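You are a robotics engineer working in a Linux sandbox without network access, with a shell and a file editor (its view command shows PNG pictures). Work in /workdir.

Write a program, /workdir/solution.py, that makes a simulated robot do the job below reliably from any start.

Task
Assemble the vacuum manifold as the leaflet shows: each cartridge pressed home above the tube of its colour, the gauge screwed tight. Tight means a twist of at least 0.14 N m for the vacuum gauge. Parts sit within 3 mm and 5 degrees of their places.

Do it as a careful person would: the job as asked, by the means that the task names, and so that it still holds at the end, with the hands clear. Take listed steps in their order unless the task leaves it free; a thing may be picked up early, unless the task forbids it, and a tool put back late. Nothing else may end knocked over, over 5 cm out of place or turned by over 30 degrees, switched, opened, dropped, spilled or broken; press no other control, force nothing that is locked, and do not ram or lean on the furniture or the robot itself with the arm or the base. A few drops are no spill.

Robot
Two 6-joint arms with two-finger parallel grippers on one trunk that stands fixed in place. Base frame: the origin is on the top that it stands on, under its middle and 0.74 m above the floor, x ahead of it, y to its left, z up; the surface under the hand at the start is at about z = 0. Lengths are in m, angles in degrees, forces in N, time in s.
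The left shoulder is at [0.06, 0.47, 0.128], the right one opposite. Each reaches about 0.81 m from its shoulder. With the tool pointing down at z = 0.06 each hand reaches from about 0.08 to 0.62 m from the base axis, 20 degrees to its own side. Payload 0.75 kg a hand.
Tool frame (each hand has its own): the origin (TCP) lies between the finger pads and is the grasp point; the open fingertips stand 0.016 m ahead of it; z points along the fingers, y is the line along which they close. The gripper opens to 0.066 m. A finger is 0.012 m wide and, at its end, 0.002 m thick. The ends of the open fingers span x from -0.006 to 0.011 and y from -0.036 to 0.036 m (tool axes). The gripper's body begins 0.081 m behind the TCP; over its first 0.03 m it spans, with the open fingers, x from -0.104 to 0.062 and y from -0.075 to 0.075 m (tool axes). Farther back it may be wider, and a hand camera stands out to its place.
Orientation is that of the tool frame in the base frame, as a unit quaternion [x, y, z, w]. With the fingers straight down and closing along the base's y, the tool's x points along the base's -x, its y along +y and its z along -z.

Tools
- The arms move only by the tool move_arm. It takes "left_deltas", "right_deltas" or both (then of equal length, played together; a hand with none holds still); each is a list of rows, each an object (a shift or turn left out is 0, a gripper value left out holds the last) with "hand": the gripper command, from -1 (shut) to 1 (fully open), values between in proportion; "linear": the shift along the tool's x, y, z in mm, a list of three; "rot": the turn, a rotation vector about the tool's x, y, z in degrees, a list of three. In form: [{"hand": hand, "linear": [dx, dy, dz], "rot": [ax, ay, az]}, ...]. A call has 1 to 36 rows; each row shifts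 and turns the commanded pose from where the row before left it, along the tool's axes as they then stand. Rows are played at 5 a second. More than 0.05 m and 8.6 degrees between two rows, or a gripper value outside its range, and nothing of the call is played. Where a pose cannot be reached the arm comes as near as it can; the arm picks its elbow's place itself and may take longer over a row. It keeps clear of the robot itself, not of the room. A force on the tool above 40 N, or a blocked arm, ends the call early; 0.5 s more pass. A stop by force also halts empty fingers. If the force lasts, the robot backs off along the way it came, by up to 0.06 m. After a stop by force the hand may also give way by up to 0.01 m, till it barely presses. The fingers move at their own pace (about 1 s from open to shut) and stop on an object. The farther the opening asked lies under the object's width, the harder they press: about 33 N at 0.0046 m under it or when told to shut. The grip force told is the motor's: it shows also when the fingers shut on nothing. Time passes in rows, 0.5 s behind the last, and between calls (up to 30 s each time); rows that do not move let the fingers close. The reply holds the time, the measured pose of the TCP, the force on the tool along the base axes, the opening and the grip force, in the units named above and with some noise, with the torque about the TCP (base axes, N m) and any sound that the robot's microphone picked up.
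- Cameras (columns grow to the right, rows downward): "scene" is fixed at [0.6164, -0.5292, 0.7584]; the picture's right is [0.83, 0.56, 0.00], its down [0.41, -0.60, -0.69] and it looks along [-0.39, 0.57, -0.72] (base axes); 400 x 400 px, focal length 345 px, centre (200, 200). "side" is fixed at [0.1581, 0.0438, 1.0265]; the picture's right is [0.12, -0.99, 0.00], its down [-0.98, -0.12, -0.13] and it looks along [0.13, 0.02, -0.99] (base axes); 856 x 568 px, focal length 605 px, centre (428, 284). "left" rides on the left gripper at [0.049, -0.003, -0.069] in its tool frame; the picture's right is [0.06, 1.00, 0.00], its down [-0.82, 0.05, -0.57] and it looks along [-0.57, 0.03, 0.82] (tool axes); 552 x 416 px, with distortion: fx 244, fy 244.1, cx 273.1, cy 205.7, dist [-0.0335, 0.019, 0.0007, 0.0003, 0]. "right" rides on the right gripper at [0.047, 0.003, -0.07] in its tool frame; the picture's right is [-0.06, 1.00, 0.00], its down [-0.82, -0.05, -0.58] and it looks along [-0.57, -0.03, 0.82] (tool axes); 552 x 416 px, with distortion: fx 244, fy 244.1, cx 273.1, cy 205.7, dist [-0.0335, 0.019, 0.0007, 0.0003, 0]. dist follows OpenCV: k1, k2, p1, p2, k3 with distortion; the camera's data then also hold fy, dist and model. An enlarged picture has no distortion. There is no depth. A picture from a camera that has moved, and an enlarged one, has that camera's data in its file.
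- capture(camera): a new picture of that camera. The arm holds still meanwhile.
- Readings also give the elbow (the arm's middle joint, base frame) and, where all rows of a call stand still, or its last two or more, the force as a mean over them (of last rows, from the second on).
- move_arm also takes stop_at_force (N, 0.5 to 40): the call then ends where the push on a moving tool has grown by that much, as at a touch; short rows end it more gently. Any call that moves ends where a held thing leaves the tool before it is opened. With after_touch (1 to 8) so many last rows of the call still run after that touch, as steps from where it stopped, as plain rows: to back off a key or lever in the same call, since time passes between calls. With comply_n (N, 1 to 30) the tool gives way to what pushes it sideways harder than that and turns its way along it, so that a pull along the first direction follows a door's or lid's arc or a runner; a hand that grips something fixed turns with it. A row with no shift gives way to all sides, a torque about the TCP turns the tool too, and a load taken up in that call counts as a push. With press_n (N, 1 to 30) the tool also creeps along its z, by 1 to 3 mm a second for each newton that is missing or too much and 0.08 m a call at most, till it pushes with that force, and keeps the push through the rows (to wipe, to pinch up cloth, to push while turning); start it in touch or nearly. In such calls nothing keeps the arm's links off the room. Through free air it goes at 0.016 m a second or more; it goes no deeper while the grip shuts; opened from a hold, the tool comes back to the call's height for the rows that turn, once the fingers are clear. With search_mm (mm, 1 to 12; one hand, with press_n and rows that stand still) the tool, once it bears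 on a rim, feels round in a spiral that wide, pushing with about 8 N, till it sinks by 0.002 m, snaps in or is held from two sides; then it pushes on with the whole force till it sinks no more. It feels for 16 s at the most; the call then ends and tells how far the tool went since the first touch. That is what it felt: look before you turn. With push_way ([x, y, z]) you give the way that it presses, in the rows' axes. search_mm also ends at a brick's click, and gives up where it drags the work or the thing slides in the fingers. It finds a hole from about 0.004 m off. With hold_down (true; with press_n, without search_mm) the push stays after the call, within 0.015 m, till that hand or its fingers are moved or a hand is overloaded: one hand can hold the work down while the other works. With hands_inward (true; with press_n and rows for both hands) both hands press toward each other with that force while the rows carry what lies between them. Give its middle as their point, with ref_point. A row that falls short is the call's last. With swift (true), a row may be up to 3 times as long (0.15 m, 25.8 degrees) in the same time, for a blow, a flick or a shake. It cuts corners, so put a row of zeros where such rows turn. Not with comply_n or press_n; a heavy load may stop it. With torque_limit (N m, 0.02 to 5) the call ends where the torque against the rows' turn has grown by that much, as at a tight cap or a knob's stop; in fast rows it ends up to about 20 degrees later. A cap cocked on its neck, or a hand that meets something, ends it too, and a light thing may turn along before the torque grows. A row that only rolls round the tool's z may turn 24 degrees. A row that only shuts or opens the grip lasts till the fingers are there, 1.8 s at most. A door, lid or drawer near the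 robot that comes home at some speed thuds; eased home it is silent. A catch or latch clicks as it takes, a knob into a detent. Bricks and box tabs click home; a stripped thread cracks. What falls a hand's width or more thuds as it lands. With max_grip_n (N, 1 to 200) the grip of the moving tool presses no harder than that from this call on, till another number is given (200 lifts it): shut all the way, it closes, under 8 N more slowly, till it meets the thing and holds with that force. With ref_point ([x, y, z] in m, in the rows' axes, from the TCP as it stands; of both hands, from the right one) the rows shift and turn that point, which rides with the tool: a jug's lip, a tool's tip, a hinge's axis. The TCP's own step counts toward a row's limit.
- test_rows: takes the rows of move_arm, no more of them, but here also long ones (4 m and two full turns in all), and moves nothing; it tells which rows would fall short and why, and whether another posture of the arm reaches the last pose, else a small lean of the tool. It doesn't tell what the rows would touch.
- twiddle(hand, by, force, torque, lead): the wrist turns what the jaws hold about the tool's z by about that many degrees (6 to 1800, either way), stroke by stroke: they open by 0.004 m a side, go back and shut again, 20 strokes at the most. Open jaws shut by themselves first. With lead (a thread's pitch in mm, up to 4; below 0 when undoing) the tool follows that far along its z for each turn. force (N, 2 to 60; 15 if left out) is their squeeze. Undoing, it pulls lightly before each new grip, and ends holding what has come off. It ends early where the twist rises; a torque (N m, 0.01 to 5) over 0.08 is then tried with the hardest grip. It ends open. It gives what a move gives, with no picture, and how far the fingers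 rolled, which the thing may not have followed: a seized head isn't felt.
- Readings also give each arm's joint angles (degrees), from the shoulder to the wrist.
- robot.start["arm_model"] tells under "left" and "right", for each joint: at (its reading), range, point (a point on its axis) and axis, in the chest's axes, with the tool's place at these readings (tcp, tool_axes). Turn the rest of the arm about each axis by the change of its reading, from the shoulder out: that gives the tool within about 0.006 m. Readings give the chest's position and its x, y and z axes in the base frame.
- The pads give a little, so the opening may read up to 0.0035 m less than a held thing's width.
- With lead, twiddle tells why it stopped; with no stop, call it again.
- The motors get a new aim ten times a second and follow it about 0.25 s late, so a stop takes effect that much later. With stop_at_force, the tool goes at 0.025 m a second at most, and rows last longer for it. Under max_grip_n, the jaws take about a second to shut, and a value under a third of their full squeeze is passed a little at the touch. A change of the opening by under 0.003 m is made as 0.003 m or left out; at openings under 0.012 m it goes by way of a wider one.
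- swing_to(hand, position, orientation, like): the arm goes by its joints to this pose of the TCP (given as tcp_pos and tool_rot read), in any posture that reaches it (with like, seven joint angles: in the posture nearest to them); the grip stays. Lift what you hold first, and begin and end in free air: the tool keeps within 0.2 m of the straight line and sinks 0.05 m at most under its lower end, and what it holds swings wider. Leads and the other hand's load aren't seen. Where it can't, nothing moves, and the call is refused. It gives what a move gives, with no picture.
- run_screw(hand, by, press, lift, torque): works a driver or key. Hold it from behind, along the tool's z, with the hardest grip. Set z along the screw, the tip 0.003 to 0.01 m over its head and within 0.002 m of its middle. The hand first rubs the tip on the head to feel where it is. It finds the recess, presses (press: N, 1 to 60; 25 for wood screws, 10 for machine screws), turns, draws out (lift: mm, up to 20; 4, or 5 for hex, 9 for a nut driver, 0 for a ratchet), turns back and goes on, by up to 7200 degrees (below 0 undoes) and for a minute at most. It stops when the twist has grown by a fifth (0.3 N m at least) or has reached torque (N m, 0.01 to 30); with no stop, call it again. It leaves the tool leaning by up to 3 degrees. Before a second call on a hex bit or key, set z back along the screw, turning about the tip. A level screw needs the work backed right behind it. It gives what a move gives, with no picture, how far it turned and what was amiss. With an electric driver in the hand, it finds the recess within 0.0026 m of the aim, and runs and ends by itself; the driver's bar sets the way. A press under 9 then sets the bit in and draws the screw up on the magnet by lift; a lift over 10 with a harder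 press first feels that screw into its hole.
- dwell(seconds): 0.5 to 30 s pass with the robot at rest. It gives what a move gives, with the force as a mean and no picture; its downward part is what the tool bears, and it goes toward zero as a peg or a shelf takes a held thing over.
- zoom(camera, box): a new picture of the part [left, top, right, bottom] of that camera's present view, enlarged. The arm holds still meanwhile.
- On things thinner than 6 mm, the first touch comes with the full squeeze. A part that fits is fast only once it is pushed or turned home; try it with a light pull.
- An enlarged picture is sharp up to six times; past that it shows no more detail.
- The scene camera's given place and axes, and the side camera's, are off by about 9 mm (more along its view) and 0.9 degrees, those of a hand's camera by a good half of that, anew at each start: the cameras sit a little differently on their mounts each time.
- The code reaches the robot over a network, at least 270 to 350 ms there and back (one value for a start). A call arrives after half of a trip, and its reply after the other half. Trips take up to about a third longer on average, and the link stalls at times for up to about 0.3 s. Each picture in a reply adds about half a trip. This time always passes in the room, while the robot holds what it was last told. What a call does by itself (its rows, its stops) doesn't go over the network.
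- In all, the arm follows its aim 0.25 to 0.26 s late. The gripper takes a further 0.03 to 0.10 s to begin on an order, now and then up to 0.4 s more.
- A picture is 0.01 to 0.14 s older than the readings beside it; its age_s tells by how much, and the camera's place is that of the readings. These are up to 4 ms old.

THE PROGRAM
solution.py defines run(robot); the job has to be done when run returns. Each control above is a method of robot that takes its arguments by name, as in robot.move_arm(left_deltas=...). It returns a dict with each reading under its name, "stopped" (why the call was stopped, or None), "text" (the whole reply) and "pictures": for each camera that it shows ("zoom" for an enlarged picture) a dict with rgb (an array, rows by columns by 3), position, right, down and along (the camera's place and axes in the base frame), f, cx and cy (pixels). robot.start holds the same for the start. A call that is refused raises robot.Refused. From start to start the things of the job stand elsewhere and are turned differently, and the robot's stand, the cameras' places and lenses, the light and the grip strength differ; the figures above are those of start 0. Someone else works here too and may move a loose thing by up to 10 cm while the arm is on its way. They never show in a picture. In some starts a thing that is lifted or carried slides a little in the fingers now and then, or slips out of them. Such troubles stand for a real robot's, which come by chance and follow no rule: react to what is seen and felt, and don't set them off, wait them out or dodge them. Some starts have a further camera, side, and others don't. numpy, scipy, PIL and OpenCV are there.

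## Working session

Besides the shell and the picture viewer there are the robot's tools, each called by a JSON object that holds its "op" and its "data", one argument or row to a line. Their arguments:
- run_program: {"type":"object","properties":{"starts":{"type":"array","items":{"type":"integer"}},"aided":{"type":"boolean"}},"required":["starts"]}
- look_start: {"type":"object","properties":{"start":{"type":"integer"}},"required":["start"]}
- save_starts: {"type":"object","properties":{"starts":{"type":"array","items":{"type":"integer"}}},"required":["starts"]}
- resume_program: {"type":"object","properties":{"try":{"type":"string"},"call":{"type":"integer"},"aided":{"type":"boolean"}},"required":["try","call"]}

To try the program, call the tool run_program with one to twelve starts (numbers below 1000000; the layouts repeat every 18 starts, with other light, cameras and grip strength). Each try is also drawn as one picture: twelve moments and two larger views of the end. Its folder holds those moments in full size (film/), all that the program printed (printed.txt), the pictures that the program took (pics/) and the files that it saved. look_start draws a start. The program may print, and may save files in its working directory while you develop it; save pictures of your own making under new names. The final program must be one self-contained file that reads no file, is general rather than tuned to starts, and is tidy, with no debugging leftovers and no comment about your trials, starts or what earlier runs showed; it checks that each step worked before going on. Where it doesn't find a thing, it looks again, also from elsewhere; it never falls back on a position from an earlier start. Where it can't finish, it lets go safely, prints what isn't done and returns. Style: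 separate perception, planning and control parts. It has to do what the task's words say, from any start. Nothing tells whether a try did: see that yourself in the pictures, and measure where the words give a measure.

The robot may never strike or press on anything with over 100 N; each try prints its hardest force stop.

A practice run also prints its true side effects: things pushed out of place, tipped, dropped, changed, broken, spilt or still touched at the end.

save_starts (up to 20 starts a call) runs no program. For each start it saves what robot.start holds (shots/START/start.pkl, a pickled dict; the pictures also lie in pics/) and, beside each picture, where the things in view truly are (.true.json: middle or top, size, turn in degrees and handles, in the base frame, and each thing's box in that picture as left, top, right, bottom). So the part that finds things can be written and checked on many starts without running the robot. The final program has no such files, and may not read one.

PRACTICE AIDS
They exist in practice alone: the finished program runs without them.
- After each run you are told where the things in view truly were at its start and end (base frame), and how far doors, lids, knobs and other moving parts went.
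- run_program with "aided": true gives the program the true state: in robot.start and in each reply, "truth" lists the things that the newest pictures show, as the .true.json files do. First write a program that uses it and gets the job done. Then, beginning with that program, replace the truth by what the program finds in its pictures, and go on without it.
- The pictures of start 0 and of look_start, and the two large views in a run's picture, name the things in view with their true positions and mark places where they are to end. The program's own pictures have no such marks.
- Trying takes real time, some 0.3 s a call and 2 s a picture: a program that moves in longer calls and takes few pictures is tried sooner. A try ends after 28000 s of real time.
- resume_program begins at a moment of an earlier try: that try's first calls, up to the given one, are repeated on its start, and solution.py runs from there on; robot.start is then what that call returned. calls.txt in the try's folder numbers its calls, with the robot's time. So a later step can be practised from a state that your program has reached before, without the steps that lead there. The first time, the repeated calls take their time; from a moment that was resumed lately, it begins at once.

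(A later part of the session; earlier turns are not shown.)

```bash
cd /workdir && cat src/e_eyes.py src/f_planning.py
```

```text
# =============================================================================
# Perception, part 3: taking pictures and finding the things in them
# =============================================================================

class Shot:
    """A hand camera's picture with the chain that the camera hung on."""

    def __init__(self, hand, view):
        self.hand, self.view, self.camera = hand, view, (*hand.chain(), hand.mount)
        self.seen = set()

    def pose(self):
        return follow(self.camera)[0]


class Eyes:
    GOOD_FIT = 0.5

    def __init__(self, robot, world):
        self.robot, self.world, self.rng = robot, world, np.random.default_rng(0)
        self.finger_fits = []

    def shoot(self, hand, close_on=None):
        """Takes a picture, enlarged around the given solids where that pays."""
        window = self.window(hand, close_on) if close_on else None
        if window:
            picture = self.robot.zoom(camera=hand.name, box=window)["pictures"]["zoom"]
        else:
            picture = self.robot.capture(camera=hand.name)["pictures"][hand.name]
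        hand.add_wobble()
        shot = Shot(hand, View(picture))
        self.balance(shot)
        if not window and hand.gap > 0.05 and not self.world.held_by(hand):
            self.see_fingers(shot)
        self.cover_robot(shot.view, hand, shot.pose())
        return shot

    def window(self, hand, solids):
        corners = apply(inverse(hand.pose() @ hand.mount.local()), solids.corners())
        pixels, size = hand.lens.project(corners), hand.lens.size
        low, high = np.clip(pixels.min(0) - 15, 0, size), np.clip(pixels.max(0) + 15, 0, size)
        finest = hand.lens.focal * 0.25 * MM / np.median(np.linalg.norm(corners, axis=1))
        half = max(*((high - low) / size), finest, 1 / 6) * size / 2
        middle = np.clip((low + high) / 2, half, size - half)
        return np.r_[middle - half, middle + half].astype(int).tolist() if half[0] < 0.4 * size[0] else None

    def balance(self, shot):
        """Judges all colours against the table's, taken from the greenest pixels where it should show."""
        view, camera, hand = shot.view, shot.pose(), shot.hand
        pixels = (np.mgrid[0.02:1:0.03, 0.02:1:0.03].reshape(2, -1).T * view.size)
        targets = apply(camera, view.rays(pixels))
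        reach, index, _ = self.world.solids().cast(camera[:3, 3], targets)
        spots = (camera[:3, 3] + (targets - camera[:3, 3]) * np.minimum(reach, 9)[:, None])[:, :2]
        rgb = view.soft[view.nearest(pixels)] + 1
        rgb = rgb[(index == 0) & ((spots > TABLE_AREA[0]) & (spots < TABLE_AREA[1])).all(1)
                  & (rgb[:, 1] > 0.4 * np.percentile(rgb[:, 1], 80))]
        if len(rgb) > 30 or hand.table_rgb is None:
            greenness = rgb[:, 1] / rgb[:, 0]
            table = np.median(rgb[greenness >= np.percentile(greenness, 70)], 0)
            for _ in range(3):
                alike = (np.abs(colour_features(rgb, table)) < (0.05, 0.08, 0.6)).all(1)
                table = np.median(rgb[alike], 0) if alike.any() else table
            hand.table_rgb = table
        view.classify(hand.table_rgb)

    def cover_robot(self, view, hand, camera):
        for hull in finger_hulls(hand.gap, 1.2 * MM):
            view.cover(apply(inverse(hand.mount.local()), hull))
        for other in self.world.hands:
            if other is not hand:
                view.cover_spheres(placed_spheres(inverse(camera), other.spheres()))

    def see_fingers(self, shot):
        """The open fingertips show how the camera sits on the hand."""
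        if self.finger_fits.count(shot.hand) < 3:
            guess, covariance = self.world.expect((shot.hand.mount,), ())
            fit = fit_shape(shot.view, lambda T: finger_outline(shot.hand.gap, inverse(T)[:3, 3]),
                            guess, covariance, self.rng)
            if fit and fit.quality > 0.7:
                self.world.add(Sighting((shot.hand.mount,), (), fit))
                self.finger_fits.append(shot.hand)

    def outliner(self, view, thing, at):
        """A function that gives the thing's outline for a pose in the camera, were the thing at `at`."""
        here = thing.pose() if thing.known() else None
        others = [self.world.solids(thing).placed(inverse(at))]
        for other in self.world.things:
            if other is not thing and other.known():
                if other.rides_on(thing):
                    others.append(other.solids().placed(inverse(here)))
                elif other.parent in self.world.hands:
                    others.append(other.solids().placed(inverse(at)))
        return lambda T: outline_of(thing.shape, joined(others), inverse(T)[:3, 3], at[2, :3], 1 / view.focal)

    def track(self, shot, thing):
        """Fits a known thing near where it is expected. True if it is there."""
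        if thing not in shot.seen and thing.known():
            guess, covariance = self.world.expect(shot.camera, thing.chain())
            if self.share_in_view(shot, thing, guess) == 0:
                return False
            doubt = np.sqrt(np.trace(covariance[:3, :3]))
            if doubt > 0.012 and thing.parent is None:
                yaws = np.arange(-15, 16, 3) * DEG
                fits = self.fits_on_table(shot, thing, thing.pose(), 0.015 + 2 * doubt, yaws, keep=1)
            else:
                fits = [fit_shape(shot.view, self.outliner(shot.view, thing, thing.pose()),
                                  guess, covariance, self.rng)]
            for fit in fits:
                if fit and fit.quality > self.GOOD_FIT:
                    sighting = Sighting(shot.camera, thing.chain(), fit, thing.exactness)
                    if self.world.surprise(sighting) < 6:
                        self.world.add(sighting)
                        shot.seen.add(thing)
        return thing in shot.seen

    def share_in_view(self, shot, thing, T):
        corners = apply(T, thing.shape[thing.shape.colours != GLASS].corners())
        return (shot.view.shows(shot.view.project(corners)) & (corners[:, 2] > 0.01)).mean()

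    def fits_on_table(self, shot, thing, rest, radius, yaws, keep):
        """Fits from the best places of a scan, the best first."""
        camera, fits = shot.pose(), []
        middle = apply(rest, thing.middle)[:2]
        for place in scan(shot.view, camera, thing.shape, shifted(rest, -np.r_[middle, 0]), middle, radius, yaws, keep):
            guess, covariance = self.world.expect(shot.camera, (Placement(place, FREE_ON_TABLE),))
            sight, up = unit(inverse(guess)[:3, 3]), place[2, :3]
            pinned = np.zeros((6, 6))
            pinned[:3, :3] = (np.eye(3) - np.outer(sight, sight)) / (3 * MM) ** 2
            pinned[3:, 3:] = np.outer(up, up) / (4 * DEG) ** 2
            fits.append(fit_shape(shot.view, self.outliner(shot.view, thing, place), guess,
                                  np.linalg.inv(np.linalg.inv(covariance) + pinned), self.rng))
        return sorted(filter(None, fits), key=lambda fit: -fit.quality)

    def hues(self, shot, band, others):
        """How much of a round band is seen to be of each marking colour, from 0 to 1."""
        camera, (radius, _, half) = shot.pose(), band.halves[0]
        grid = np.mgrid[-0.5:0.6:0.5, -0.5:0.6:0.5, -0.8:0.9:0.2].reshape(3, -1).T
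        points = apply(band.frames[0], grid * (radius, radius, half))
        _, index, normal = (band + others[others.colours != GLASS]).cast(camera[:3, 3], points)
        pixels = shot.view.project(apply(inverse(camera), points))
        seen = (index == 0) & ~normal.any(1) & shot.view.shows(pixels)
        return {colour: (shot.view.like(colour, pixels) * seen).mean() for colour in PLACES}

    def is_plausible(self, shot, thing, fit):
        """Whether a fit shows the thing whole, in free space and with its own marking colour."""
        if fit.quality < self.GOOD_FIT or self.share_in_view(shot, thing, fit.T) < 0.8 * thing.exactness:
            return False
        T, others = shot.pose() @ fit.T, self.world.solids(thing)
        if others[1:].distances(apply(T, [thing.middle]))[0] < 4 * MM:
            return False
        band = thing.shape[np.isin(thing.shape.colours, list(PLACES))].placed(T)
        hues = self.hues(shot, band, others) if len(band) else None
        return not hues or hues[band.colours[0]] >= max(0.15, *hues.values())

    def discover(self, shot, thing):
        """Searches the whole table for a thing. True if it is found beyond doubt."""
        middle = np.r_[TABLE_AREA.mean(0), 0]
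        yaws = np.arange(0, 360, 10 if thing.is_round else 5) * DEG
        fits = [(fit, rest) for rest in thing.rests
                for fit in self.fits_on_table(shot, thing, shifted(rest, middle), 1.0, yaws, keep=3)]
        good = [(fit, rest) for fit, rest in fits if self.is_plausible(shot, thing, fit)]
        if not good:
            return False
        best, rest = max(good, key=lambda pair: pair[0].quality)
        for fit, _ in good if thing.is_round else fits:
            distance, angle = apart(fit.T, best.T)
            if (distance > 0.015 or not thing.is_round and angle > 20 * DEG) and fit.quality > best.quality - 0.06:
                return False
        thing.put(None, settled(shot.pose() @ best.T, rest), FREE_ON_TABLE)
        self.world.add(Sighting(shot.camera, thing.chain(), best, thing.exactness))
        shot.seen.add(thing)
        return True


FREE_ON_TABLE = spread_of((100, 100, 0.3), (0.15, 0.15, 30))


def settled(T, rest):
    """The pose nearest to T in which a thing rests on the table in the given way."""
    D = T @ inverse(rest)
    return flat_pose(*D[:2, 3], np.arctan2(D[1, 0] - D[0, 1], D[0, 0] + D[1, 1])) @ rest


# =============================================================================
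# Planning, part 1: postures, clearance and routes
# =============================================================================

def shortfall(value, good, poor):
    """A cost that is 0 while a value is good and 1 where it has become poor."""
    return max(0.0, (good - value) / (good - poor)) ** 2


def posture_for(hand, T):
    """The joint angles for a tool pose and how awkward they are; (None, inf) if out of reach."""
    q = hand.kinematics.solve(T)
    if q is None:
        return None, np.inf
    reading = q - hand.errors.value[:6]
    room, elbow, wrist = hand.kinematics.room(reading) / DEG, reading[2] / DEG, reading[4] / DEG
    if room < 3 or elbow < 26 or wrist < 12:
        return None, np.inf
    return q, (shortfall(room, 18, 5) + shortfall(elbow, 50, 30) + shortfall(wrist, 32, 15)
               + 0.4 * (q[3] / (90 * DEG)) ** 2 + 0.15 * (q[5] / np.pi) ** 2)


def parked(hand):
    side = np.sign(hand.kinematics.shoulder[1])
    return hand.kinematics.solve(tool_down(hand.kinematics.shoulder + (0.22, 0.07 * side, 0.16), np.pi))


def surface_spheres(shape):
    """Points along a shape's edges, to stand for it while it is carried."""
    points = shape.edges(np.array([1.0, 0, 0]), 0.012)[0]
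    return spheres(points[np.unique((points / 0.008).round(), axis=0, return_index=True)[1]], 0)


def sphere_gap(a, b):
    return (cdist(a[:, :3], b[:, :3]) - a[:, 3:] - b[:, 3]).min()


class Room:
    """The space that one arm has: among the things, beside the other arm, and with what it carries."""

    def __init__(self, world, hand, obstacles, load=None, other_parked=False):
        self.hand, self.obstacles = hand, obstacles[obstacles.halves[:, 2] > 0.1 * MM]
        self.load = np.zeros((0, 4)) if load is None else surface_spheres(load)
        other = next(other for other in world.hands if other is not hand)
        T, _, joints = other.kinematics.chain(parked(other) if other_parked else other.joints())
        self.other = np.vstack([arm_spheres(joints), placed_spheres(T, hand_spheres(FULL_GAP)[::-1][:70])])
        self.bounds = np.column_stack([self.obstacles.frames[:, :3, 3], np.linalg.norm(self.obstacles.halves, axis=1)])

    def clearance(self, q, gap):
        T, _, joints = self.hand.kinematics.chain(q)
        links = arm_spheres(joints)
        body = placed_spheres(T, np.vstack([self.load, hand_spheres(round(gap, 3))]))
        large = np.vstack([links[4:], body[body[:, 3] > 0]])
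        least = min(sphere_gap(np.vstack([large, body[::6]]), self.other) - 0.01,
                    sphere_gap(body[::3], links[:6]), sphere_gap(body[-3:], links[7:11]) + 0.04)
        for balls in (large, body[body[:, 3] == 0]):
            near = (cdist(self.bounds[:, :3], balls[:, :3]) - balls[:, 3]).min(1) - self.bounds[:, 3] < 0.04
            if near.any():
                least = min(least, (self.obstacles[near].distances(balls[:, :3]) - balls[:, 3]).min())
        return min(least, 0.04)

    def route(self, start, goal, gap):
        """A smooth path of joint angles that keeps well clear of everything, or None."""
        ends = [min(self.clearance(q, gap) - 1.5 * MM, 0.02) for q in (start, goal)]
        rng, raised = np.random.default_rng(0), np.array([0, -1, -0.3, 0, 0.6, 0]) * DEG
        bends = [[start + (goal - start) * share + raised * height for share in shares]
                 for height in (0, 8, 16, 28, 45) for shares in ((0.3, 0.7), (0, 1), (0, 0, 1, 1))]
        bends += [[start + (goal - start) * share + raised * rng.uniform(0, 50) + rng.normal(0, 22 * DEG, 6) * noise
                   for share, noise in ((0, 0.2), (0.3, 1), (0.7, 1), (1, 0.2))] for _ in range(250)]
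        for bend in bends:
            path = bezier([start, *bend, goal], 48)
            if self.is_free(path, gap, ends):
                return path
        return None

    def is_free(self, path, gap, ends):
        kinematics, readings = self.hand.kinematics, path[1:-1] - self.hand.errors.value[:6]
        if min(map(kinematics.room, readings)) < 1 * DEG or (readings[:, [2, 4]] < [20 * DEG, 8 * DEG]).any():
            return False
        travel = np.r_[0, np.cumsum(np.linalg.norm(np.diff(path, axis=0) * [0.5, 0.5, 0.4, 0.15, 0.2, 0.08], axis=1))]
        needed = np.minimum(0.02, np.minimum(ends[0] + 0.1 * travel, ends[1] + 0.1 * (travel[-1] - travel)))
        order = sorted(range(1, len(path) - 1), key=lambda i: -(i & -i))
        return all(self.clearance(path[i], gap) >= needed[i] for i in order)


def bezier(points, count):
    shares = np.linspace(0, 1, count)[:, None, None]
    points = np.array(points)[None]
    while points.shape[1] > 1:
        points = points[:, :-1] * (1 - shares) + points[:, 1:] * shares
    return points[:, 0]


def straight(hand, A, B):
    """The joint angles along a straight line of the tool, or None if part of it is out of reach."""
    count = int(max(np.array(apart(A, B)) / (0.006, 2 * DEG))) + 2
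    path = [hand.kinematics.solve(between(A, B, share)) for share in np.linspace(0, 1, count)]
    if any(q is None for q in path) or np.abs(np.diff(path, axis=0)).max() > 25 * DEG:
        return None


def looking_at(hand, spot, distance, bearing, slant, roll=0.0):
    """The tool pose from which the clear part of the picture shows a spot. The line of sight runs
    towards the bearing and slants from straight down; roll turns the hand about that line."""
    T = turn(EZ * bearing) @ turn(-EY * slant) @ turn(EZ * roll) @ tool_down((0, 0, 0), np.pi, -12 * DEG)
    sight = rotation(EZ * bearing) @ rotation(-EY * slant) @ -EZ
    return shifted(T, spot - distance * sight - T[:3, :3] @ hand.mount.T[:3, 3])
```

```bash
cd /workdir && cat src/g_transfers.py src/h_control.py src/i_job.py
```

```text
# =============================================================================
# Planning, part 2: which hand takes a thing, how it holds it, and where it looks from
# =============================================================================

STANDOFF, HOVER = 60 * MM, 12 * MM


class Grasp:
    """The tool's pose in a thing's frame, the width between the pads, and how much this hold is disliked."""

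    def __init__(self, T, width, cost=0.0):
        self.T, self.width, self.cost = T, width, cost


def grasps(spot, width, back, yaws, leans, cost=0.0, best_lean=0):
    """Grasps that have a spot between the pads, `back` behind the fingertips (mm and degrees)."""
    return [Grasp(tool_down(np.array(spot) * MM, yaw * DEG, lean * DEG) @ pose((-PAD_X, 0, back * MM - TIP_Z)),
                  width * MM, cost + ((lean - best_lean) / 50) ** 2) for yaw in yaws for lean in leans]


RACK_GRASPS = (grasps((37, 0, 76), 30, 7, (90, 270), range(-20, 21, 10))
               + grasps((33, 0, 76), 8, 7, (0, 180), range(-40, 41, 10), cost=0.3))
LID_GRASPS = grasps((4, 0, 15), 58, 4.5, (0, 180), range(-40, 41, 10))
TUBE_GRASPS = (grasps((0, 0, 68), 16, 7, [0], range(-20, 21, 10))
               + grasps((0, 0, 70), 16, 4.5, [0], range(-60, 61, 10), cost=0.2))
GAUGE_GRASPS = grasps((0, 0, 29), 42, 6, [0], range(-50, 51, 10))
CARTRIDGE_GRASPS = [grasp for lean, z in ((30, 36), (40, 43), (50, 47), (60, 50), (75, 50), (90, 45), (90, 30),
                                          (105, 40), (120, 40), (135, 40)) for side in (1, -1)
                    for grasp in grasps((0, 0, z), 15.5, 4.5, [0], [side * lean], best_lean=side * 65)]


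class Site:
    """A place for a thing: its pose on a parent (None is the table), how far it slides in from the
    mouth, and how far above its seat it may be let go."""

    def __init__(self, parent, local, depth=0.0, fall=0.0):
        self.parent, self.local, self.depth, self.fall = parent, local, depth, fall

    def pose(self):
        return (self.parent.pose() if self.parent else np.eye(4)) @ self.local


class Access:
    """How a hand gets at a thing at a site: the thing's spin there, how high above its seat it is
    held, the fingers' opening, and the way along which the open hand comes or goes."""

    def __init__(self, hand, grasp, spin, height, opening, way, cost):
        self.hand, self.grasp, self.spin, self.height = hand, grasp, spin, height
        self.opening, self.way, self.cost = opening, way, cost

    def tool(self, T, back=0.0):
        """The tool's pose when the thing's seat is at T."""
        return shifted(T @ turn(EZ * self.spin) @ self.grasp.T, EZ * self.height + self.way * back)


class Stop:
    """A site at which a thing is taken up or put down, with the best access for each hand and grasp."""

    def __init__(self, world, thing, site, taking):
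        self.thing, self.site, self.T = thing, site, site.pose()
        self.margins = np.array([(22, 0), (14, 0.1), (8, 0.4)] if taking else [(14, 0), (8, 0.05), (4, 0.2)]) * (MM, 1)
        self.heights = np.arange(0, (0 if taking else site.fall) + MM, 3 * MM)
        others = TABLE_TOP.placed(pose(-3 * MM * EZ)) + world.solids(thing)[1:]
        self.rooms = {hand: Room(world, hand, others, other_parked=True) for hand in world.hands}
        self.lift = HOVER + lift_from(thing, site)
        self.access = functools.cache(self.access)

    def spins(self, grasp):
        up, closing = self.T[2, :3], grasp.T[:3, 1]
        if not self.thing.is_round:
            return [0.0]
        if up[2] > 0.7:
            return np.arange(0, 360, 10) * DEG
        return np.arctan2(up[1], up[0]) - np.arctan2(closing[1], closing[0]) + np.array([90, -90]) * DEG

    def postures(self, hand, grasp):
        """The spins at which the tool can be at the seat and above it, the least awkward first."""
        found = []
        for spin in self.spins(grasp):
            T = self.T @ turn(EZ * spin) @ grasp.T
            low, low_cost = posture_for(hand, T) if T[2, 2] < 0.1 else (None, np.inf)
            if low is not None:
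                high, high_cost = posture_for(hand, shifted(T, EZ * self.lift))
                if high is not None and np.abs(high - low).max() < 60 * DEG:
                    found.append((0.7 * low_cost + 0.3 * high_cost, spin))
        return sorted(found)

    def access(self, hand, grasp):
        """The cheapest access, or None."""
        best = None
        for cost, spin in self.postures(hand, grasp):
            T = self.T @ turn(EZ * spin) @ grasp.T
            ways = [-T[:3, 2]] if -T[2, 2] > 0.99 else [-T[:3, 2], unit(EZ - T[:3, 2]), EZ]
            for height, (margin, dislike) in itertools.product(self.heights, self.margins):
                least = cost + dislike + 0.3 * (height > 0) + height / 0.012
                opening = min(grasp.width + margin, FULL_GAP)
                if least >= (best.cost if best else np.inf) or self.crowding(hand, T, [EZ * height], opening) > 9:
                    continue
                lifting = self.crowding(hand, T, np.outer(np.linspace(height, self.lift, 4), EZ), grasp.width)
                for way in ways if lifting < 9 else ():
                    shifts = EZ * height + np.outer([0, 0.12, 0.3, 0.6, 1], way) * STANDOFF
                    total = least + max(lifting, self.crowding(hand, T, shifts, opening))
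                    if total < (best.cost if best else np.inf) and self.slips_off(T, shifts - EZ * height, opening):
                        best = Access(hand, grasp, spin, height, opening, way, total)
        return best

    def crowding(self, hand, T, shifts, gap):
        """A cost for how near the arm comes to other things when the tool is shifted so."""
        least = np.inf
        for shift in shifts:
            q = posture_for(hand, shifted(T, shift))[0]
            least = min(least, -1 if q is None else self.rooms[hand].clearance(q, gap))
            if least < 1.2 * MM:
                return np.inf
        return 2 * shortfall(least, 7 * MM, 1.2 * MM)

    def slips_off(self, T, shifts, gap):
        """Whether the open hand passes the thing itself."""
        balls = placed_spheres(T, hand_spheres(round(gap, 3)))
        own = self.thing.shape.placed(self.T)
        return all((own.distances(balls[:, :3] + shift) - balls[:, 3]).min() > 1.5 * MM for shift in shifts)


def lift_from(thing, site):
    """How far a thing has to rise from a site to be above all that it stands in."""
    parent, top = site.parent, 0.0
    while parent:
        top, parent = max(top, parent.solids().corners()[:, 2].max()), parent.parent
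    return top - site.pose()[2, 3] if site.parent else 0.02


def best_transfer(hands, source, target):
    """The cheapest (cost, access to take, access to put) for one hand, or None."""
    bounds = []
    for hand, grasp in itertools.product(hands, source.thing.grasps):
        first = source.postures(hand, grasp)
        second = first and target.postures(hand, grasp)
        if second:
            bounds.append((grasp.cost + first[0][0] + second[0][0], hand, grasp))
    best = None
    for bound, hand, grasp in sorted(bounds, key=lambda entry: entry[0]):
        if best and bound >= best[0]:
            break
        take = source.access(hand, grasp)
        put = take and target.access(hand, grasp)
        if put and (not best or grasp.cost + take.cost + put.cost < best[0]):
            best = grasp.cost + take.cost + put.cost, take, put
    return best


def free_sites(world, thing, rng):
    """Sites on the table with room around the thing, at random."""
    others = world.solids(thing)[1:]
    for _ in range(1500):
        place = flat_pose(rng.uniform(0.08, 0.52), rng.uniform(-0.42, 0.42), rng.uniform(0, 2 * np.pi))
        T = place @ shifted(thing.rests[0], -apply(thing.rests[0], thing.middle) * (1, 1, 0))
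        if others.distances(apply(T, surface_spheres(thing.shape)[:, :3])).min() > 0.03:
            yield Site(None, T)


def plan_transfer(world, thing, site, rng):
    """The access with which to take a thing and the site to bring it to: its own, or, where no hand
    can well do both, one on the table from which it can go on."""
    source = Stop(world, thing, Site(thing.parent, thing.placement.local()), taking=True)
    target = Stop(world, thing, site, taking=False)
    direct = best_transfer(world.hands, source, target)
    plans = [(direct[0], direct[1], site)] if direct else []
    if thing.parent is None and (not direct or direct[0] > 3.5):
        for relay in free_sites(world, thing, rng):
            second = best_transfer(world.hands, Stop(world, thing, relay, taking=True), target)
            first = second and best_transfer(world.hands, source, Stop(world, thing, relay, taking=False))
            if first:
                plans.append((1.5 + 0.5 * first[0] + second[0], first[1], relay))
                if len(plans) > 12:
                    break
    return min(plans, key=lambda plan: plan[0], default=None)


def viewpoint(world, hand, solids, hidden_by, distances, earlier, rng):
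    """A (cost, posture) from which a hand's camera sees these solids well, and not from where it looked earlier."""
    room, corners = Room(world, hand, world.solids(), other_parked=True), solids.corners()
    spot = (corners.min(0) + corners.max(0)) / 2
    probes = spot + (corners[rng.permutation(len(corners))[:24]] - spot) * 0.8
    hidden_by, best = hidden_by[hidden_by.colours != GLASS], (np.inf, None)
    for _ in range(400):
        slant, distance = rng.uniform(0, 55 * DEG), rng.uniform(*distances)
        T = looking_at(hand, spot, distance, rng.uniform(-np.pi, np.pi), slant, rng.uniform(-np.pi, np.pi))
        q, cost = posture_for(hand, T)
        eye = apply(T, hand.mount.T[:3, 3])
        cost += ((slant - 25 * DEG) / (30 * DEG)) ** 2 + distance / distances[1]
        cost += sum(shortfall(angle_between(eye - spot, other - spot), 35 * DEG, 10 * DEG) for other in earlier)
        if cost < best[0]:
            cost += 4 * (hidden_by.cast(eye, probes)[0] < 0.97).mean() + 0.15 * np.abs(q - hand.joints()).max()
        if cost < best[0] and room.clearance(q, FULL_GAP) > 0.025:
            best = cost, q
    return best


# =============================================================================
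# Control: moving a soft arm with friction in its joints to where it is meant to be
# =============================================================================

class Trouble(Exception):
    """A step did not go as planned."""


class Arm:
    STIFFNESS = np.array([43, 215, 190, 10, 37, 10])

    def __init__(self, robot, hand):
        self.robot, self.hand = robot, hand
        self.lead = np.zeros(6)
        self.reply = None

    def call(self, tool, **arguments):
        """Makes a call that moves the arm and takes in its readings."""
        self.reply = reply = getattr(self.robot, tool)(**arguments)
        hand = self.hand
        reading = hand.kinematics.solve(tool_pose(reply, hand.name))
        hand.posture, hand.gap = Posture(hand, reading), reply[hand.name + "_finger_gap"]
        if reply["stopped"]:
            self.lead = -self.friction(reading)[0]
        return reply

    def rows(self, rows, **limits):
        for first in range(0, len(rows), 36):
            if self.call("move_arm", **{self.hand.name + "_deltas": rows[first:first + 36]}, **limits)["stopped"]:
                return False
        return True

    def friction(self, q):
        """The middle and half the width of the band in which each joint's command can lie without moving it."""
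        load = self.hand.kinematics.gravity(q)[1]
        return (np.array([0, -0.12 * load, 0, 0, 0, 0]) * DEG,
                np.array([0.12, 0.1 + 0.08 * abs(load), 0.3, 0.13, 0.2, 0.12]) * DEG)

    def follow(self, path, pace=1.0, gap=None, **limits):
        """Plays a path of joint angles from where the arm is. Each joint's command leads by its
        friction. False if the move was stopped."""
        kinematics, here = self.hand.kinematics, self.hand.posture.reading
        readings = np.array([here] + [self.hand.reading_for(q) for q in self.timed(path, pace)])
        commands = [kinematics.forward(here + self.friction(here)[0] + self.lead)]
        for before, q in zip(readings, readings[1:]):
            middle, width = self.friction(q)
            self.lead = np.clip(self.lead + 8 * (q - before), -width, width)
            commands.append(kinematics.forward(q + middle + self.lead))
        rows = [row for A, B in zip(commands, commands[1:]) for row in rows_between(A, B)] + [{}, {}]
        if gap is not None:
            rows[0]["hand"] = grip_value(gap)
        return self.rows(rows, **limits)

    def timed(self, path, pace):
        """One posture for each row, easing in and out."""
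        poses = [self.hand.kinematics.forward(q) for q in path]
        lengths = [max(*(np.array(apart(A, B)) / (0.042, 7.5 * DEG)), np.abs(a - b).max() / (9 * DEG), 1e-6)
                   for A, B, a, b in zip(poses, poses[1:], path, path[1:])]
        way = np.r_[0, np.cumsum(lengths)]
        count = int(way[-1] / pace) + 3
        speeds = np.minimum(np.minimum(np.arange(count), np.arange(count)[::-1]) + 1, 3)
        marks = way[-1] * np.cumsum(speeds) / speeds.sum()
        return np.column_stack([np.interp(marks, way, joint) for joint in np.transpose(path)])

    def slide(self, T, pace=0.4, **limits):
        """Moves the tool in a straight line. False if the move was stopped."""
        unwobble = inverse(self.hand.wobble())
        path = straight(self.hand, self.hand.pose() @ unwobble, T @ unwobble)
        if path is None:
            raise Trouble("the way is out of reach")
        return self.follow(path, pace, **limits)

    def settle(self, T, tolerance=0.6 * MM, tries=3):
        for _ in range(tries):
            distance, angle = apart(self.hand.pose(), T)
            if distance < tolerance and angle < tolerance / 0.1:
                return
            self.slide(T)

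    def grip(self, gap, **limits):
        self.rows([{"hand": grip_value(gap)}], **limits)


def grip_value(gap):
    return float(np.clip(2 * gap / FULL_GAP - 1, -1, 1))


def rows_between(A, B):
    count = int(max(np.array(apart(A, B)) / (0.048, 8.3 * DEG))) + 1
    poses = [between(A, B, share) for share in np.linspace(0, 1, count + 1)]
    twists = [twist_of(inverse(a) @ b) for a, b in zip(poses, poses[1:])]
    return [{"linear": (twist[:3] / MM).tolist(), "rot": (twist[3:] / DEG).tolist()} for twist in twists]


# =============================================================================
# The job
# =============================================================================

COLOUR_NAMES = {RED: "red", YELLOW: "yellow", BLUE: "blue"}

# Joint angles from which a hand camera overlooks its half of the table, well above all things.
OVERLOOKS = np.array([[25, -19, 87, 32, 75, 108], [-2, -35, 110, 48, 92, 76], [67, -13, 74, -14, 96, 28],
                      [46, -28, 88, -32, 108, -101], [109, -23, 91, -38, 93, -161]]) * DEG
MORE_OVERLOOKS = np.array([[75, -14, 82, -32, 86, -130], [37, -28, 88, 32, 107, 103],
                           [62, -25, 96, 13, 69, 120]]) * DEG
UNSURVEYED = box((60, 900), 650, (0, 110), ANY) + box((430, 900), 450, (0, 265), ANY)


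def lying(radius, middle, slope=0.0):
    """A round thing on its side: its axis rises by the slope and is `radius` high at `middle` (mm)."""
    return pose((0, 0, radius * MM), rotation(EY * (90 - slope) * DEG)) @ pose((0, 0, -middle * MM))


def at(x, y, z):
    return pose(np.array([x, y, z]) * MM)


class Job:
    def __init__(self, robot):
        self.tank, self.stand = Thing("tank", TANK), Thing("stand", STAND)
        self.rack, self.lid = Thing("rack", RACK, grasps=RACK_GRASPS), Thing("lid", LID, grasps=LID_GRASPS)
        self.leaflet = Thing("leaflet", LEAFLET, exactness=0.1)
        self.gauge = Thing("gauge", GAUGE, [lying(21, 28)], GAUGE_GRASPS, is_round=True)
        self.tubes = {colour: Thing(name + " tube", tube_shape(colour), [lying(8, 50)], TUBE_GRASPS, is_round=True)
                      for colour, name in COLOUR_NAMES.items()}
        self.cartridges = {colour: Thing(name + " cartridge", cartridge_shape(colour), [lying(9, 36, 2.6)],
                                         CARTRIDGE_GRASPS, is_round=True) for colour, name in COLOUR_NAMES.items()}
        self.sites = {
            self.rack: Site(self.tank, at(0, 0, 14.3), depth=92 * MM, fall=6 * MM),
            **{self.tubes[c]: Site(self.rack, at(x, 0, 5), depth=42.5 * MM, fall=24 * MM) for c, x in PLACES.items()},
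            self.lid: Site(self.tank, at(0, 0, 98), depth=8 * MM),
            self.gauge: Site(self.lid, at(SOCKET_X, 0, 26), depth=6 * MM),
            **{self.cartridges[c]: Site(self.lid, at(x, 0, 22.7), depth=7.8 * MM) for c, x in PLACES.items()}}
        self.hands = [Hand(name, robot.start) for name in ("left", "right")]
        self.world = World(self.hands, [self.lid, self.stand, self.rack, self.tank, *self.cartridges.values(),
                                        self.gauge, *self.tubes.values(), self.leaflet])
        self.arms = {hand: Arm(robot, hand) for hand in self.hands}
        self.eyes = Eyes(robot, self.world)
        self.rng = np.random.default_rng(0)
        self.surveyed = False

    # ---- getting about and looking

    def travel(self, hand, goal, gap=None):
        """Takes one arm to a posture through free air, with the other arm out of the way."""
        for other in self.hands:
            if other is not hand and np.abs(other.joints() - parked(other)).max() > 5 * DEG:
                self.move(other, parked(other))
        self.move(hand, goal, gap)

    def move(self, hand, goal, gap=None):
        load = self.world.held_by(hand)
        obstacles = self.world.solids() if self.surveyed else self.world.solids() + UNSURVEYED
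        room = Room(self.world, hand, obstacles, load and load.shape.placed(load.placement.local()))
        path = goal is not None and room.route(hand.joints(), goal, max(hand.gap, gap or 0))
        if path is None or path is False:
            raise Trouble("no free way for the arm")
        hand.wobbles = ()
        if not self.arms[hand].follow(path, gap=gap):
            raise Trouble("the arm was stopped on its way")

    def look(self, hand, *things, close_on=None):
        """Takes a picture and fits these things to it. True if all of them are seen."""
        shot = self.eyes.shoot(hand, close_on)
        return all([self.eyes.track(shot, thing) for thing in things])

    def view(self, solids, hidden_by, distances, earlier, hands=None):
        """Goes to a new viewpoint on some solids and takes a picture."""
        views = [(*viewpoint(self.world, hand, solids, hidden_by, distances, earlier, self.rng), hand)
                 for hand in hands or self.hands if not self.world.held_by(hand)]
        _, posture, hand = min(views, key=lambda view: view[0])
        self.travel(hand, posture, FULL_GAP)
        shot = self.eyes.shoot(hand, solids)
        earlier.append(shot.pose()[:3, 3])
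        return shot

    def survey(self):
        loose = [self.lid, self.stand, self.rack, self.tank, self.leaflet, *self.cartridges.values()]
        shots = []
        self.move(self.hands[1], parked(self.hands[1]))
        for postures in (OVERLOOKS, MORE_OVERLOOKS):
            for hand in self.hands:
                for posture in postures:
                    self.travel(hand, posture)
                    shots.append(self.eyes.shoot(hand))
            for wanted in (loose[:4], loose):
                for shot in shots:
                    for thing in wanted:
                        self.eyes.track(shot, thing)
                    for thing in wanted:
                        if not thing.known():
                            self.eyes.discover(shot, thing)
            if all(thing.known() for thing in loose):
                self.surveyed = True
                return self.read_stand(shots)
        raise Trouble("not all parts were found")

    def read_stand(self, shots):
        """Puts the gauge and the tubes on the stand, the tubes in the order that the pictures support best."""
        self.gauge.put(self.stand, at(75, 0, 21), spread_of(1.5, 1.5))
        slots = [at(x, y, 4) for x, y in STAND_SLOTS]
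        bands = [tube_shape(RED)[1:2].placed(self.stand.pose() @ slot) for slot in slots]
        seen = [[self.eyes.hues(shot, band, self.world.solids()) for shot in shots] for band in bands]
        order = max(itertools.permutations(PLACES),
                    key=lambda order: sum(hues[colour] for colour, row in zip(order, seen) for hues in row))
        for colour, slot in zip(order, slots):
            self.tubes[colour].put(self.stand, slot, spread_of(1, 1.5))

    # ---- taking and putting

    def take(self, thing, access):
        hand, arm = access.hand, self.arms[access.hand]
        family = [thing.parent, thing] if thing.parent else [thing]
        self.travel(hand, hand.kinematics.solve(access.tool(thing.pose(), STANDOFF)), access.opening)
        if not self.look(hand, *family):
            raise Trouble(f"the {thing.name} is not where it was")
        arm.slide(access.tool(thing.pose(), 22 * MM))
        self.look(hand, *family, close_on=thing.solids())
        arm.settle(access.tool(thing.pose(), 18 * MM))
        arm.slide(access.tool(thing.pose()), stop_at_force=18)
        arm.settle(access.tool(thing.pose()), tolerance=1 * MM, tries=1)
        arm.grip(0)
        lift = HOVER + lift_from(thing, Site(thing.parent, thing.placement.local()))
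        self.hold(hand, thing, access)
        arm.slide(shifted(hand.pose(), EZ * lift))
        self.look(hand, thing, close_on=thing.solids())

    def hold(self, hand, thing, access):
        """Notes that a hand has a thing. The pads square it up along the line on which they close."""
        planned = inverse(turn(EZ * access.spin) @ access.grasp.T)
        off = twist_of(inverse(hand.pose()) @ thing.pose() @ inverse(planned)) * [1, 0, 1, 0, 1, 0]
        thing.put(hand, step(off) @ planned, IN_HAND, pivot=PAD)
        thing.width = access.grasp.width

    def put(self, hand, thing, site):
        arm = self.arms[hand]
        stop = Stop(self.world, thing, site, taking=False)
        access = stop.access(hand, Grasp(inverse(thing.placement.local()), thing.width))
        if access is None:
            raise Trouble(f"the {thing.name} cannot be put down as it is held")

        def tool(height):
            return shifted(site.pose() @ turn(EZ * access.spin) @ inverse(thing.placement.local()), EZ * height)

        family = [thing for thing in (site.parent and site.parent.parent, site.parent, thing) if thing]
        self.travel(hand, hand.kinematics.solve(tool(stop.lift)))
        thing.put(hand, thing.placement.local(), IN_HAND, pivot=PAD)
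        self.look(hand, *family)
        arm.settle(tool(stop.lift - 4 * MM), tolerance=2 * MM)
        arm.slide(tool(site.depth + 6 * MM))
        self.look(hand, *family, close_on=thing.solids() + thing.shape.placed(site.pose()))
        arm.settle(tool(site.depth + 3 * MM))
        arm.slide(tool(access.height - 3 * MM * (access.height == 0)), stop_at_force=18)
        self.probe(hand, thing, site, access)
        arm.grip(access.opening)
        thing.put(site.parent, site.local @ turn(EZ * access.spin), spread_of(2, 2))
        arm.slide(shifted(hand.pose(), access.way * STANDOFF))
        self.look(hand, *family, close_on=thing.solids())

    def probe(self, hand, thing, site, access):
        pass

    def bring(self, thing):
        while thing.parent is not self.sites[thing].parent:
            _, access, site = plan_transfer(self.world, thing, self.sites[thing], self.rng)
            self.take(thing, access)
            self.put(access.hand, thing, site)


IN_HAND, PAD = spread_of((2, 0.4, 2), (0.8, 3, 0.8)), np.array([PAD_X, 0, TIP_Z - 5 * MM])
```

```bash
cd /workdir && cat dev/harness.py dev/main_a.py dev/build.py dev/m.py; ls dev runs; cat dev/exp_g*.py | head -120
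```

```text
import pickle, time, traceback, io, zlib, base64
np.set_printoptions(precision=1,suppress=True,linewidth=190)
class Recorder:
    def __init__(self, robot):
        self._r=robot; self.start=robot.start; self.Refused=robot.Refused; self.log=[]; self.notes=[]; self.last=robot.start
    def __getattr__(self, name):
        def f(**kw):
            r=getattr(self._r,name)(**kw); self.last=r if 'time_s' in r else self.last
            c=dict(r); c['pictures']={k:dict(p,rgb=cv2.imencode('.png',p['rgb'])[1]) for k,p in (r.get('pictures') or {}).items()}
            self.log.append((name,kw,c))
            if r.get('stopped'): say('   stopped:',str(r['stopped'])[:150])
            if 'sound' in str(r.get('text')).lower() or 'heard' in str(r.get('text')).lower():
                say('   ',[l for l in r['text'].split('\n') if 'sound' in l.lower() or 'heard' in l.lower()])
            return r
        return f
    def save(self):
        pickle.dump(dict(start=self.start,log=self.log,notes=self.notes),open('log.pkl','wb'))
        open('notes.txt','w').write('\n'.join(SAID)+'\n')
SAID=[]; REC=[]
def say(*a):
    SAID.append('%3d '%(len(REC[0].log) if REC else 0)+' '.join(str(x) for x in a))
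def mmdeg(T):
    t=twist_of(T); return '%s %s'%(t[:3]/MM,t[3:]/DEG)
def wrapm(cls,name,after=None,before=None):
    orig=getattr(cls,name)
    def f(self,*a,**k):
        b=before(self,*a,**k) if before else None
        r=orig(self,*a,**k)
        if after: after(self,r,b,*a,**k)
        return r
    setattr(cls,name,f)
wrapm(Arm,'follow',before=lambda s,*a,**k:s.hand.posture.reading,
      after=lambda s,ok,q0,path,*a,**k:s.robot.notes.append(('move',s.hand.name,q0,s.hand.reading_for(path[-1]),s.hand.posture.reading,s.lead.copy(),ok)))
def _slid(s,ok,b,T,*a,**k):
    n=s.hand.name; say('  slide %.0f: off'%(b/MM),(s.hand.pose()[:3,3]-T[:3,3])/MM,'%.1f°'%(apart(s.hand.pose(),T)[1]/DEG),'F',np.array(s.reply[n+'_contact_force']))
wrapm(Arm,'slide',before=lambda s,T,*a,**k:apart(s.hand.pose(),T)[0],after=_slid)
wrapm(Arm,'grip',after=lambda s,r,b,gap,**k:say('  grip %.0f -> %.1f'%(gap/MM,s.hand.gap/MM),s.reply[s.hand.name+'_grip_force']))
_fit=fit_shape; LASTFIT=[None]
def fit_shape(*a,**k):
    LASTFIT[0]=_fit(*a,**k); return LASTFIT[0]
SHOTS=[]
def _tracked(s,ok,b,shot,thing):
    if QUIET[0] or b is None: return
    T=s.world.expect(shot.camera,thing.chain())[0]; f=LASTFIT[0]; R=shot.pose()[:3,:3]
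    say('  see' if ok else '  MISS',thing.name,'q%.2f n%d'%(f.quality,f.count) if f else 'nofit','moved',R@(apply(T,thing.middle)-apply(b,thing.middle))/MM,R@b[:3,:3]@twist_of(inverse(b)@T)[3:]/DEG)
def _pretrack(s,shot,thing):
    LASTFIT[0]=None
    return s.world.expect(shot.camera,thing.chain())[0] if thing.known() and thing not in shot.seen else None
wrapm(Eyes,'track',before=_pretrack,after=_tracked)
QUIET=[True]; PENDING=[]
def flush(eyes):
    while PENDING:
        n,shot,poses=PENDING.pop()
def overlay(eyes,shot,n):
    im=cv2.resize(shot.view.rgb,None,fx=2,fy=2,interpolation=cv2.INTER_CUBIC) if shot.view.size[0]<700 else shot.view.rgb.copy(); k=im.shape[1]/shot.view.size[0]
    for th in eyes.world.things:
        if th.known():
            T,_=eyes.world.expect(shot.camera,th.chain())
            o=eyes.outliner(shot.view,th,th.pose())(T)
            if len(o):
                P=apply(T,o.points); px=shot.view.project(P)[P[:,2]>0]
                for p in px[shot.view.shows(px)]: cv2.circle(im,tuple((((p+.5)*k-.5)*16).astype(int).tolist()),14,(0,255,255) if th in shot.seen else (255,0,255),-1,cv2.LINE_AA,4)
    cv2.putText(im,str(n),(5,30),0,1,(255,255,0),2); cv2.imwrite('v%03d.jpg'%n,im[:,:,::-1],[1,88])
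    eyes.robot.notes.append(('shot',n,shot.hand.name,shot.pose(),{th.name:th.pose() for th in eyes.world.things if th.known()},[t.name for t in shot.seen],shot.hand.table_rgb,shot.hand.gap,shot.hand.mount.local()))
wrapm(Eyes,'shoot',after=lambda s,shot,b,*a,**k:(SHOTS.clear(),SHOTS.append(shot)))
wrapm(Job,'look',after=lambda s,r,b,*a,**k:overlay(s.eyes,SHOTS[0],len(REC[0].log)))
for _n in ('take','put'): wrapm(Job,_n,before=lambda s,*a,_n=_n,**k:say(_n,*[getattr(x,'name','') for x in a],'t=%.0f'%REC[0].last.get('time_s',0)))
wrapm(Job,'survey',after=lambda *a,**k:QUIET.__setitem__(0,False))
def save_state(job,name):
    for h in job.hands: h.lens.rgb=h.lens.soft=h.lens.tones=h.lens.clear=None
    st=dict(job.__dict__); robot=job.eyes.robot
    job.eyes.robot=None
    for a in job.arms.values(): a.robot=None; a.reply=None
    class P(pickle.Pickler):
        def persistent_id(self,o): return o.__name__ if isinstance(o,type) and globals().get(o.__name__) is o else None
    with open('state_%s.pkl'%name,'wb') as f: P(f).dump(st)
    job.eyes.robot=robot
    for a in job.arms.values(): a.robot=robot
    say('STATE',name)
def load_state(path,robot):
    class U(pickle.Unpickler):
        def persistent_load(self,n): return globals()[n]
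    job=Job.__new__(Job); job.__dict__.update(U(io.BytesIO(zlib.decompress(base64.b85decode(path)))).load())
    job.eyes.robot=robot
    for a in job.arms.values(): a.robot=robot
    QUIET[0]=False
    return job
def probe(self,hand,thing,site,access):
    say('  seat off',mmdeg(inverse(site.pose()@turn(EZ*access.spin))@thing.pose()),'h',access.height/MM)
Job.probe=probe
def run(robot):
    rec=Recorder(robot); REC.append(rec)
    try:
        if 'STATE' in globals(): job=load_state(STATE,rec)
        else: job=Job(rec); job.survey(); save_state(job,'survey')
        for th in list(job.sites)[:UPTO]:
            if th.parent is not job.sites[th].parent:
                job.bring(th); save_state(job,th.name.replace(' ','_'))
    except Exception: say(traceback.format_exc())
    rec.save()
import glob,sys,zlib,base64
src=''.join(open(f).read() for f in sorted(glob.glob('/workdir/src/*.py')))
def part(m):
    if m.endswith('.pkl'): return 'STATE=%r\n'%base64.b85encode(zlib.compress(open(m,'rb').read()))
    if '=' in m: return m+'\n'
    return open('/workdir/dev/'+m+'.py').read()
open('/workdir/solution.py','w').write(src+''.join('\n\n'+part(m) for m in sys.argv[1:]))
import sys,cv2,numpy as np,glob
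d=glob.glob('/workdir/runs/%s*'%sys.argv[1])[0]; cols=int(sys.argv[2]); k=float(sys.argv[3])
ims=[cv2.resize(cv2.imread('%s/v%03d.jpg'%(d,int(n))),None,fx=k,fy=k,interpolation=cv2.INTER_AREA) for n in sys.argv[4:]]
h=max(i.shape[0] for i in ims);w=max(i.shape[1] for i in ims);rows=-(-len(ims)//cols)
m=np.zeros((h*rows,w*cols,3),np.uint8)
for k,i in enumerate(ims): m[k//cols*h:k//cols*h+i.shape[0],k%cols*w:k%cols*w+i.shape[1]]=i
cv2.imwrite('/workdir/pics/t.png',m)
dev:
build.py
calib0.pkl
calib1.pkl
calib_main.py
calib_main2.py
colours.pkl
common.py
exp_fr.py
exp_g.py
exp_g2.py
exp_g3.py
exp_stiff.py
faces.py
finger.pkl
fit0.py
harness.py
j1.py
j2.py
j3.py
j4.py
j5.py
j6.py
lay.py
layouts.py
m.py
main_a.py
main_survey.py
moves.pkl
p1.py
p2.py
replay.py
sightings.pkl
t1.py
t10.py
t11.py
t12.py
t13.py
t14.py
t15.py
t16.py
t17.py
t18.py
t2.py
t3.py
t4.py
t5.py
t6.py
t7.py
t8.py
t9.py
tankviews.pkl
u1.py
u10.py
u11.py
u12.py
u13.py
u14.py
u2.py
u3.py
u4.py
u5.py
u6.py
u7.py
u8.py
u9.py

runs:
002_start1
003_start1
004_start0
005_start0
006_start0
007_start0
008_start0
008_start12
008_start14
008_start15
008_start17
008_start8
011_start24
011_start25
011_start28
011_start40
011_start47
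011_start50
012_start4
013_start4
014_start4
015_start4
016_start4
017_start4
018_start4
def oblique(job,hand,spot,bearing,slant,dist,things,solids):
    best=(9e9,None)
    room=Room(job.world,hand,job.world.solids(),other_parked=True)
    for roll in range(-180,180,15):
        q,c=posture_for(hand,looking_at(hand,spot,dist,bearing*DEG,slant*DEG,roll*DEG))
        if c<best[0] and room.clearance(q,FULL_GAP)>0.02: best=c,q
    if best[1] is None: say('no view',bearing,slant); return
    job.travel(hand,best[1],FULL_GAP); job.look(hand,*things,close_on=solids)
def run(robot):
    rec=Recorder(robot); REC.append(rec)
    try:
        job=load_state(STATE,rec); L,R=job.hands; g=job.gauge; arm=job.arms[R]
        asm=[job.tank,job.lid,job.rack,g]; so=job.tank.solids()+job.lid.solids()+g.solids()
        oblique(job,R,apply(job.tank.pose(),(0,0,.07)),85,72,.27,asm,so)
        oblique(job,R,apply(job.tank.pose(),(0.07,0,.12)),85,78,.2,asm,g.solids()+job.lid.solids()[2:3])
        oblique(job,R,apply(job.tank.pose(),(0.05,0,.07)),125,60,.25,asm,so)
        grasp=Grasp(tool_down((0,0,.029),0)@pose((0,0,6*MM-TIP_Z)),.042)
        access=Stop(job.world,g,Site(g.parent,g.placement.local()),True).access(R,grasp)
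        job.travel(R,R.kinematics.solve(access.tool(g.pose(),STANDOFF)),access.opening); job.look(R,job.lid,g)
        arm.slide(access.tool(g.pose(),.02)); job.look(R,job.lid,g,close_on=g.solids()); arm.slide(access.tool(g.pose())); arm.settle(access.tool(g.pose()))
        save_state(job,'at_gauge')
        for k in range(4):
            r=arm.call('twiddle',hand='right',by=360,force=15,torque=0.2,lead=1.5)
            say([l for l in r['text'].split('\n') if not l.startswith(('left','chest'))])
            g.put(job.lid,g.placement.local(),spread_of((1,1,3),2)); job.look(R,job.tank,job.lid,g,close_on=g.solids())
            say('gauge on lid',mmdeg(g.placement.local()),[t for t in rec.log[-1][2].get('truth',[]) if 'gauge' in t['name'] or 'tank' in t['name']])
            if r['stopped']: break
    except Exception: say(traceback.format_exc())
    rec.save()
def tr(rec,*names):
    return [(t['name'].split()[-1],t['centre'],t['yaw'],t['tilt']) for t in rec.log[-1][2].get('truth',[]) if any(n in t['name'] for n in names)]
def run(robot):
    rec=Recorder(robot); REC.append(rec)
    try:
        job=load_state(STATE,rec); L,R=job.hands; g=job.gauge; arm=job.arms[R]; K=R.kinematics
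        def roll(a,pace,sink=0,**lim):
            T=R.pose()@inverse(R.wobble()); n=int(abs(a)/6)+2
            ok=arm.follow(np.array([K.solve(T@pose((0,0,sink*s))@turn(EZ*a*DEG*s)) for s in np.linspace(0,1,n)]),pace,**lim)
            r=arm.reply; say('roll',a,'J6',r['right_joint angles'][-1],'tq',r['right_ft_torque'],r['right_mean force'] if 'right_mean force' in r else '',r['right_tcp_pos'],r['right_grip_force'],tr(rec,'gauge','tank'))
            return ok
        roll(-90,1)
        for k in range(12):
            arm.grip(0,max_grip_n=20)
            if not roll(180,1.0,sink=.0007,torque_limit=0.1): break
            arm.grip(.054); roll(-180,1)
        save_state(job,'tight')
        for k in range(14): roll(1.5,0.2)
    except Exception: say(traceback.format_exc())
    rec.save()
def tr(rec,*names):
    return [(t['name'].split()[-1],t['centre'],t['yaw'],t['tilt']) for t in rec.log[-1][2].get('truth',[]) if any(n in t['name'] for n in names)]
def run(robot):
    rec=Recorder(robot); REC.append(rec)
    try:
        job=load_state(STATE,rec); L,R=job.hands; g=job.gauge; arm=job.arms[R]; K=R.kinematics
        def roll(a,pace,sink=0,**lim):
            T=R.pose()@inverse(R.wobble()); n=int(abs(a)/6)+2
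            ok=arm.follow(np.array([K.solve(T@pose((0,0,sink*s))@turn(EZ*a*DEG*s)) for s in np.linspace(0,1,n)]),pace,**lim)
            r=arm.reply; say('roll',a,'J6',r['right_joint angles'][-1],'tq',r['right_ft_torque'],r['right_mean force'] if 'right_mean force' in r else '',r['right_tcp_pos'],r['right_grip_force'],tr(rec,'gauge','tank'))
            return ok
        arm.grip(0,max_grip_n=200)
        for k in range(14): roll(1.0,0.2)
    except Exception: say(traceback.format_exc())
    rec.save()
```

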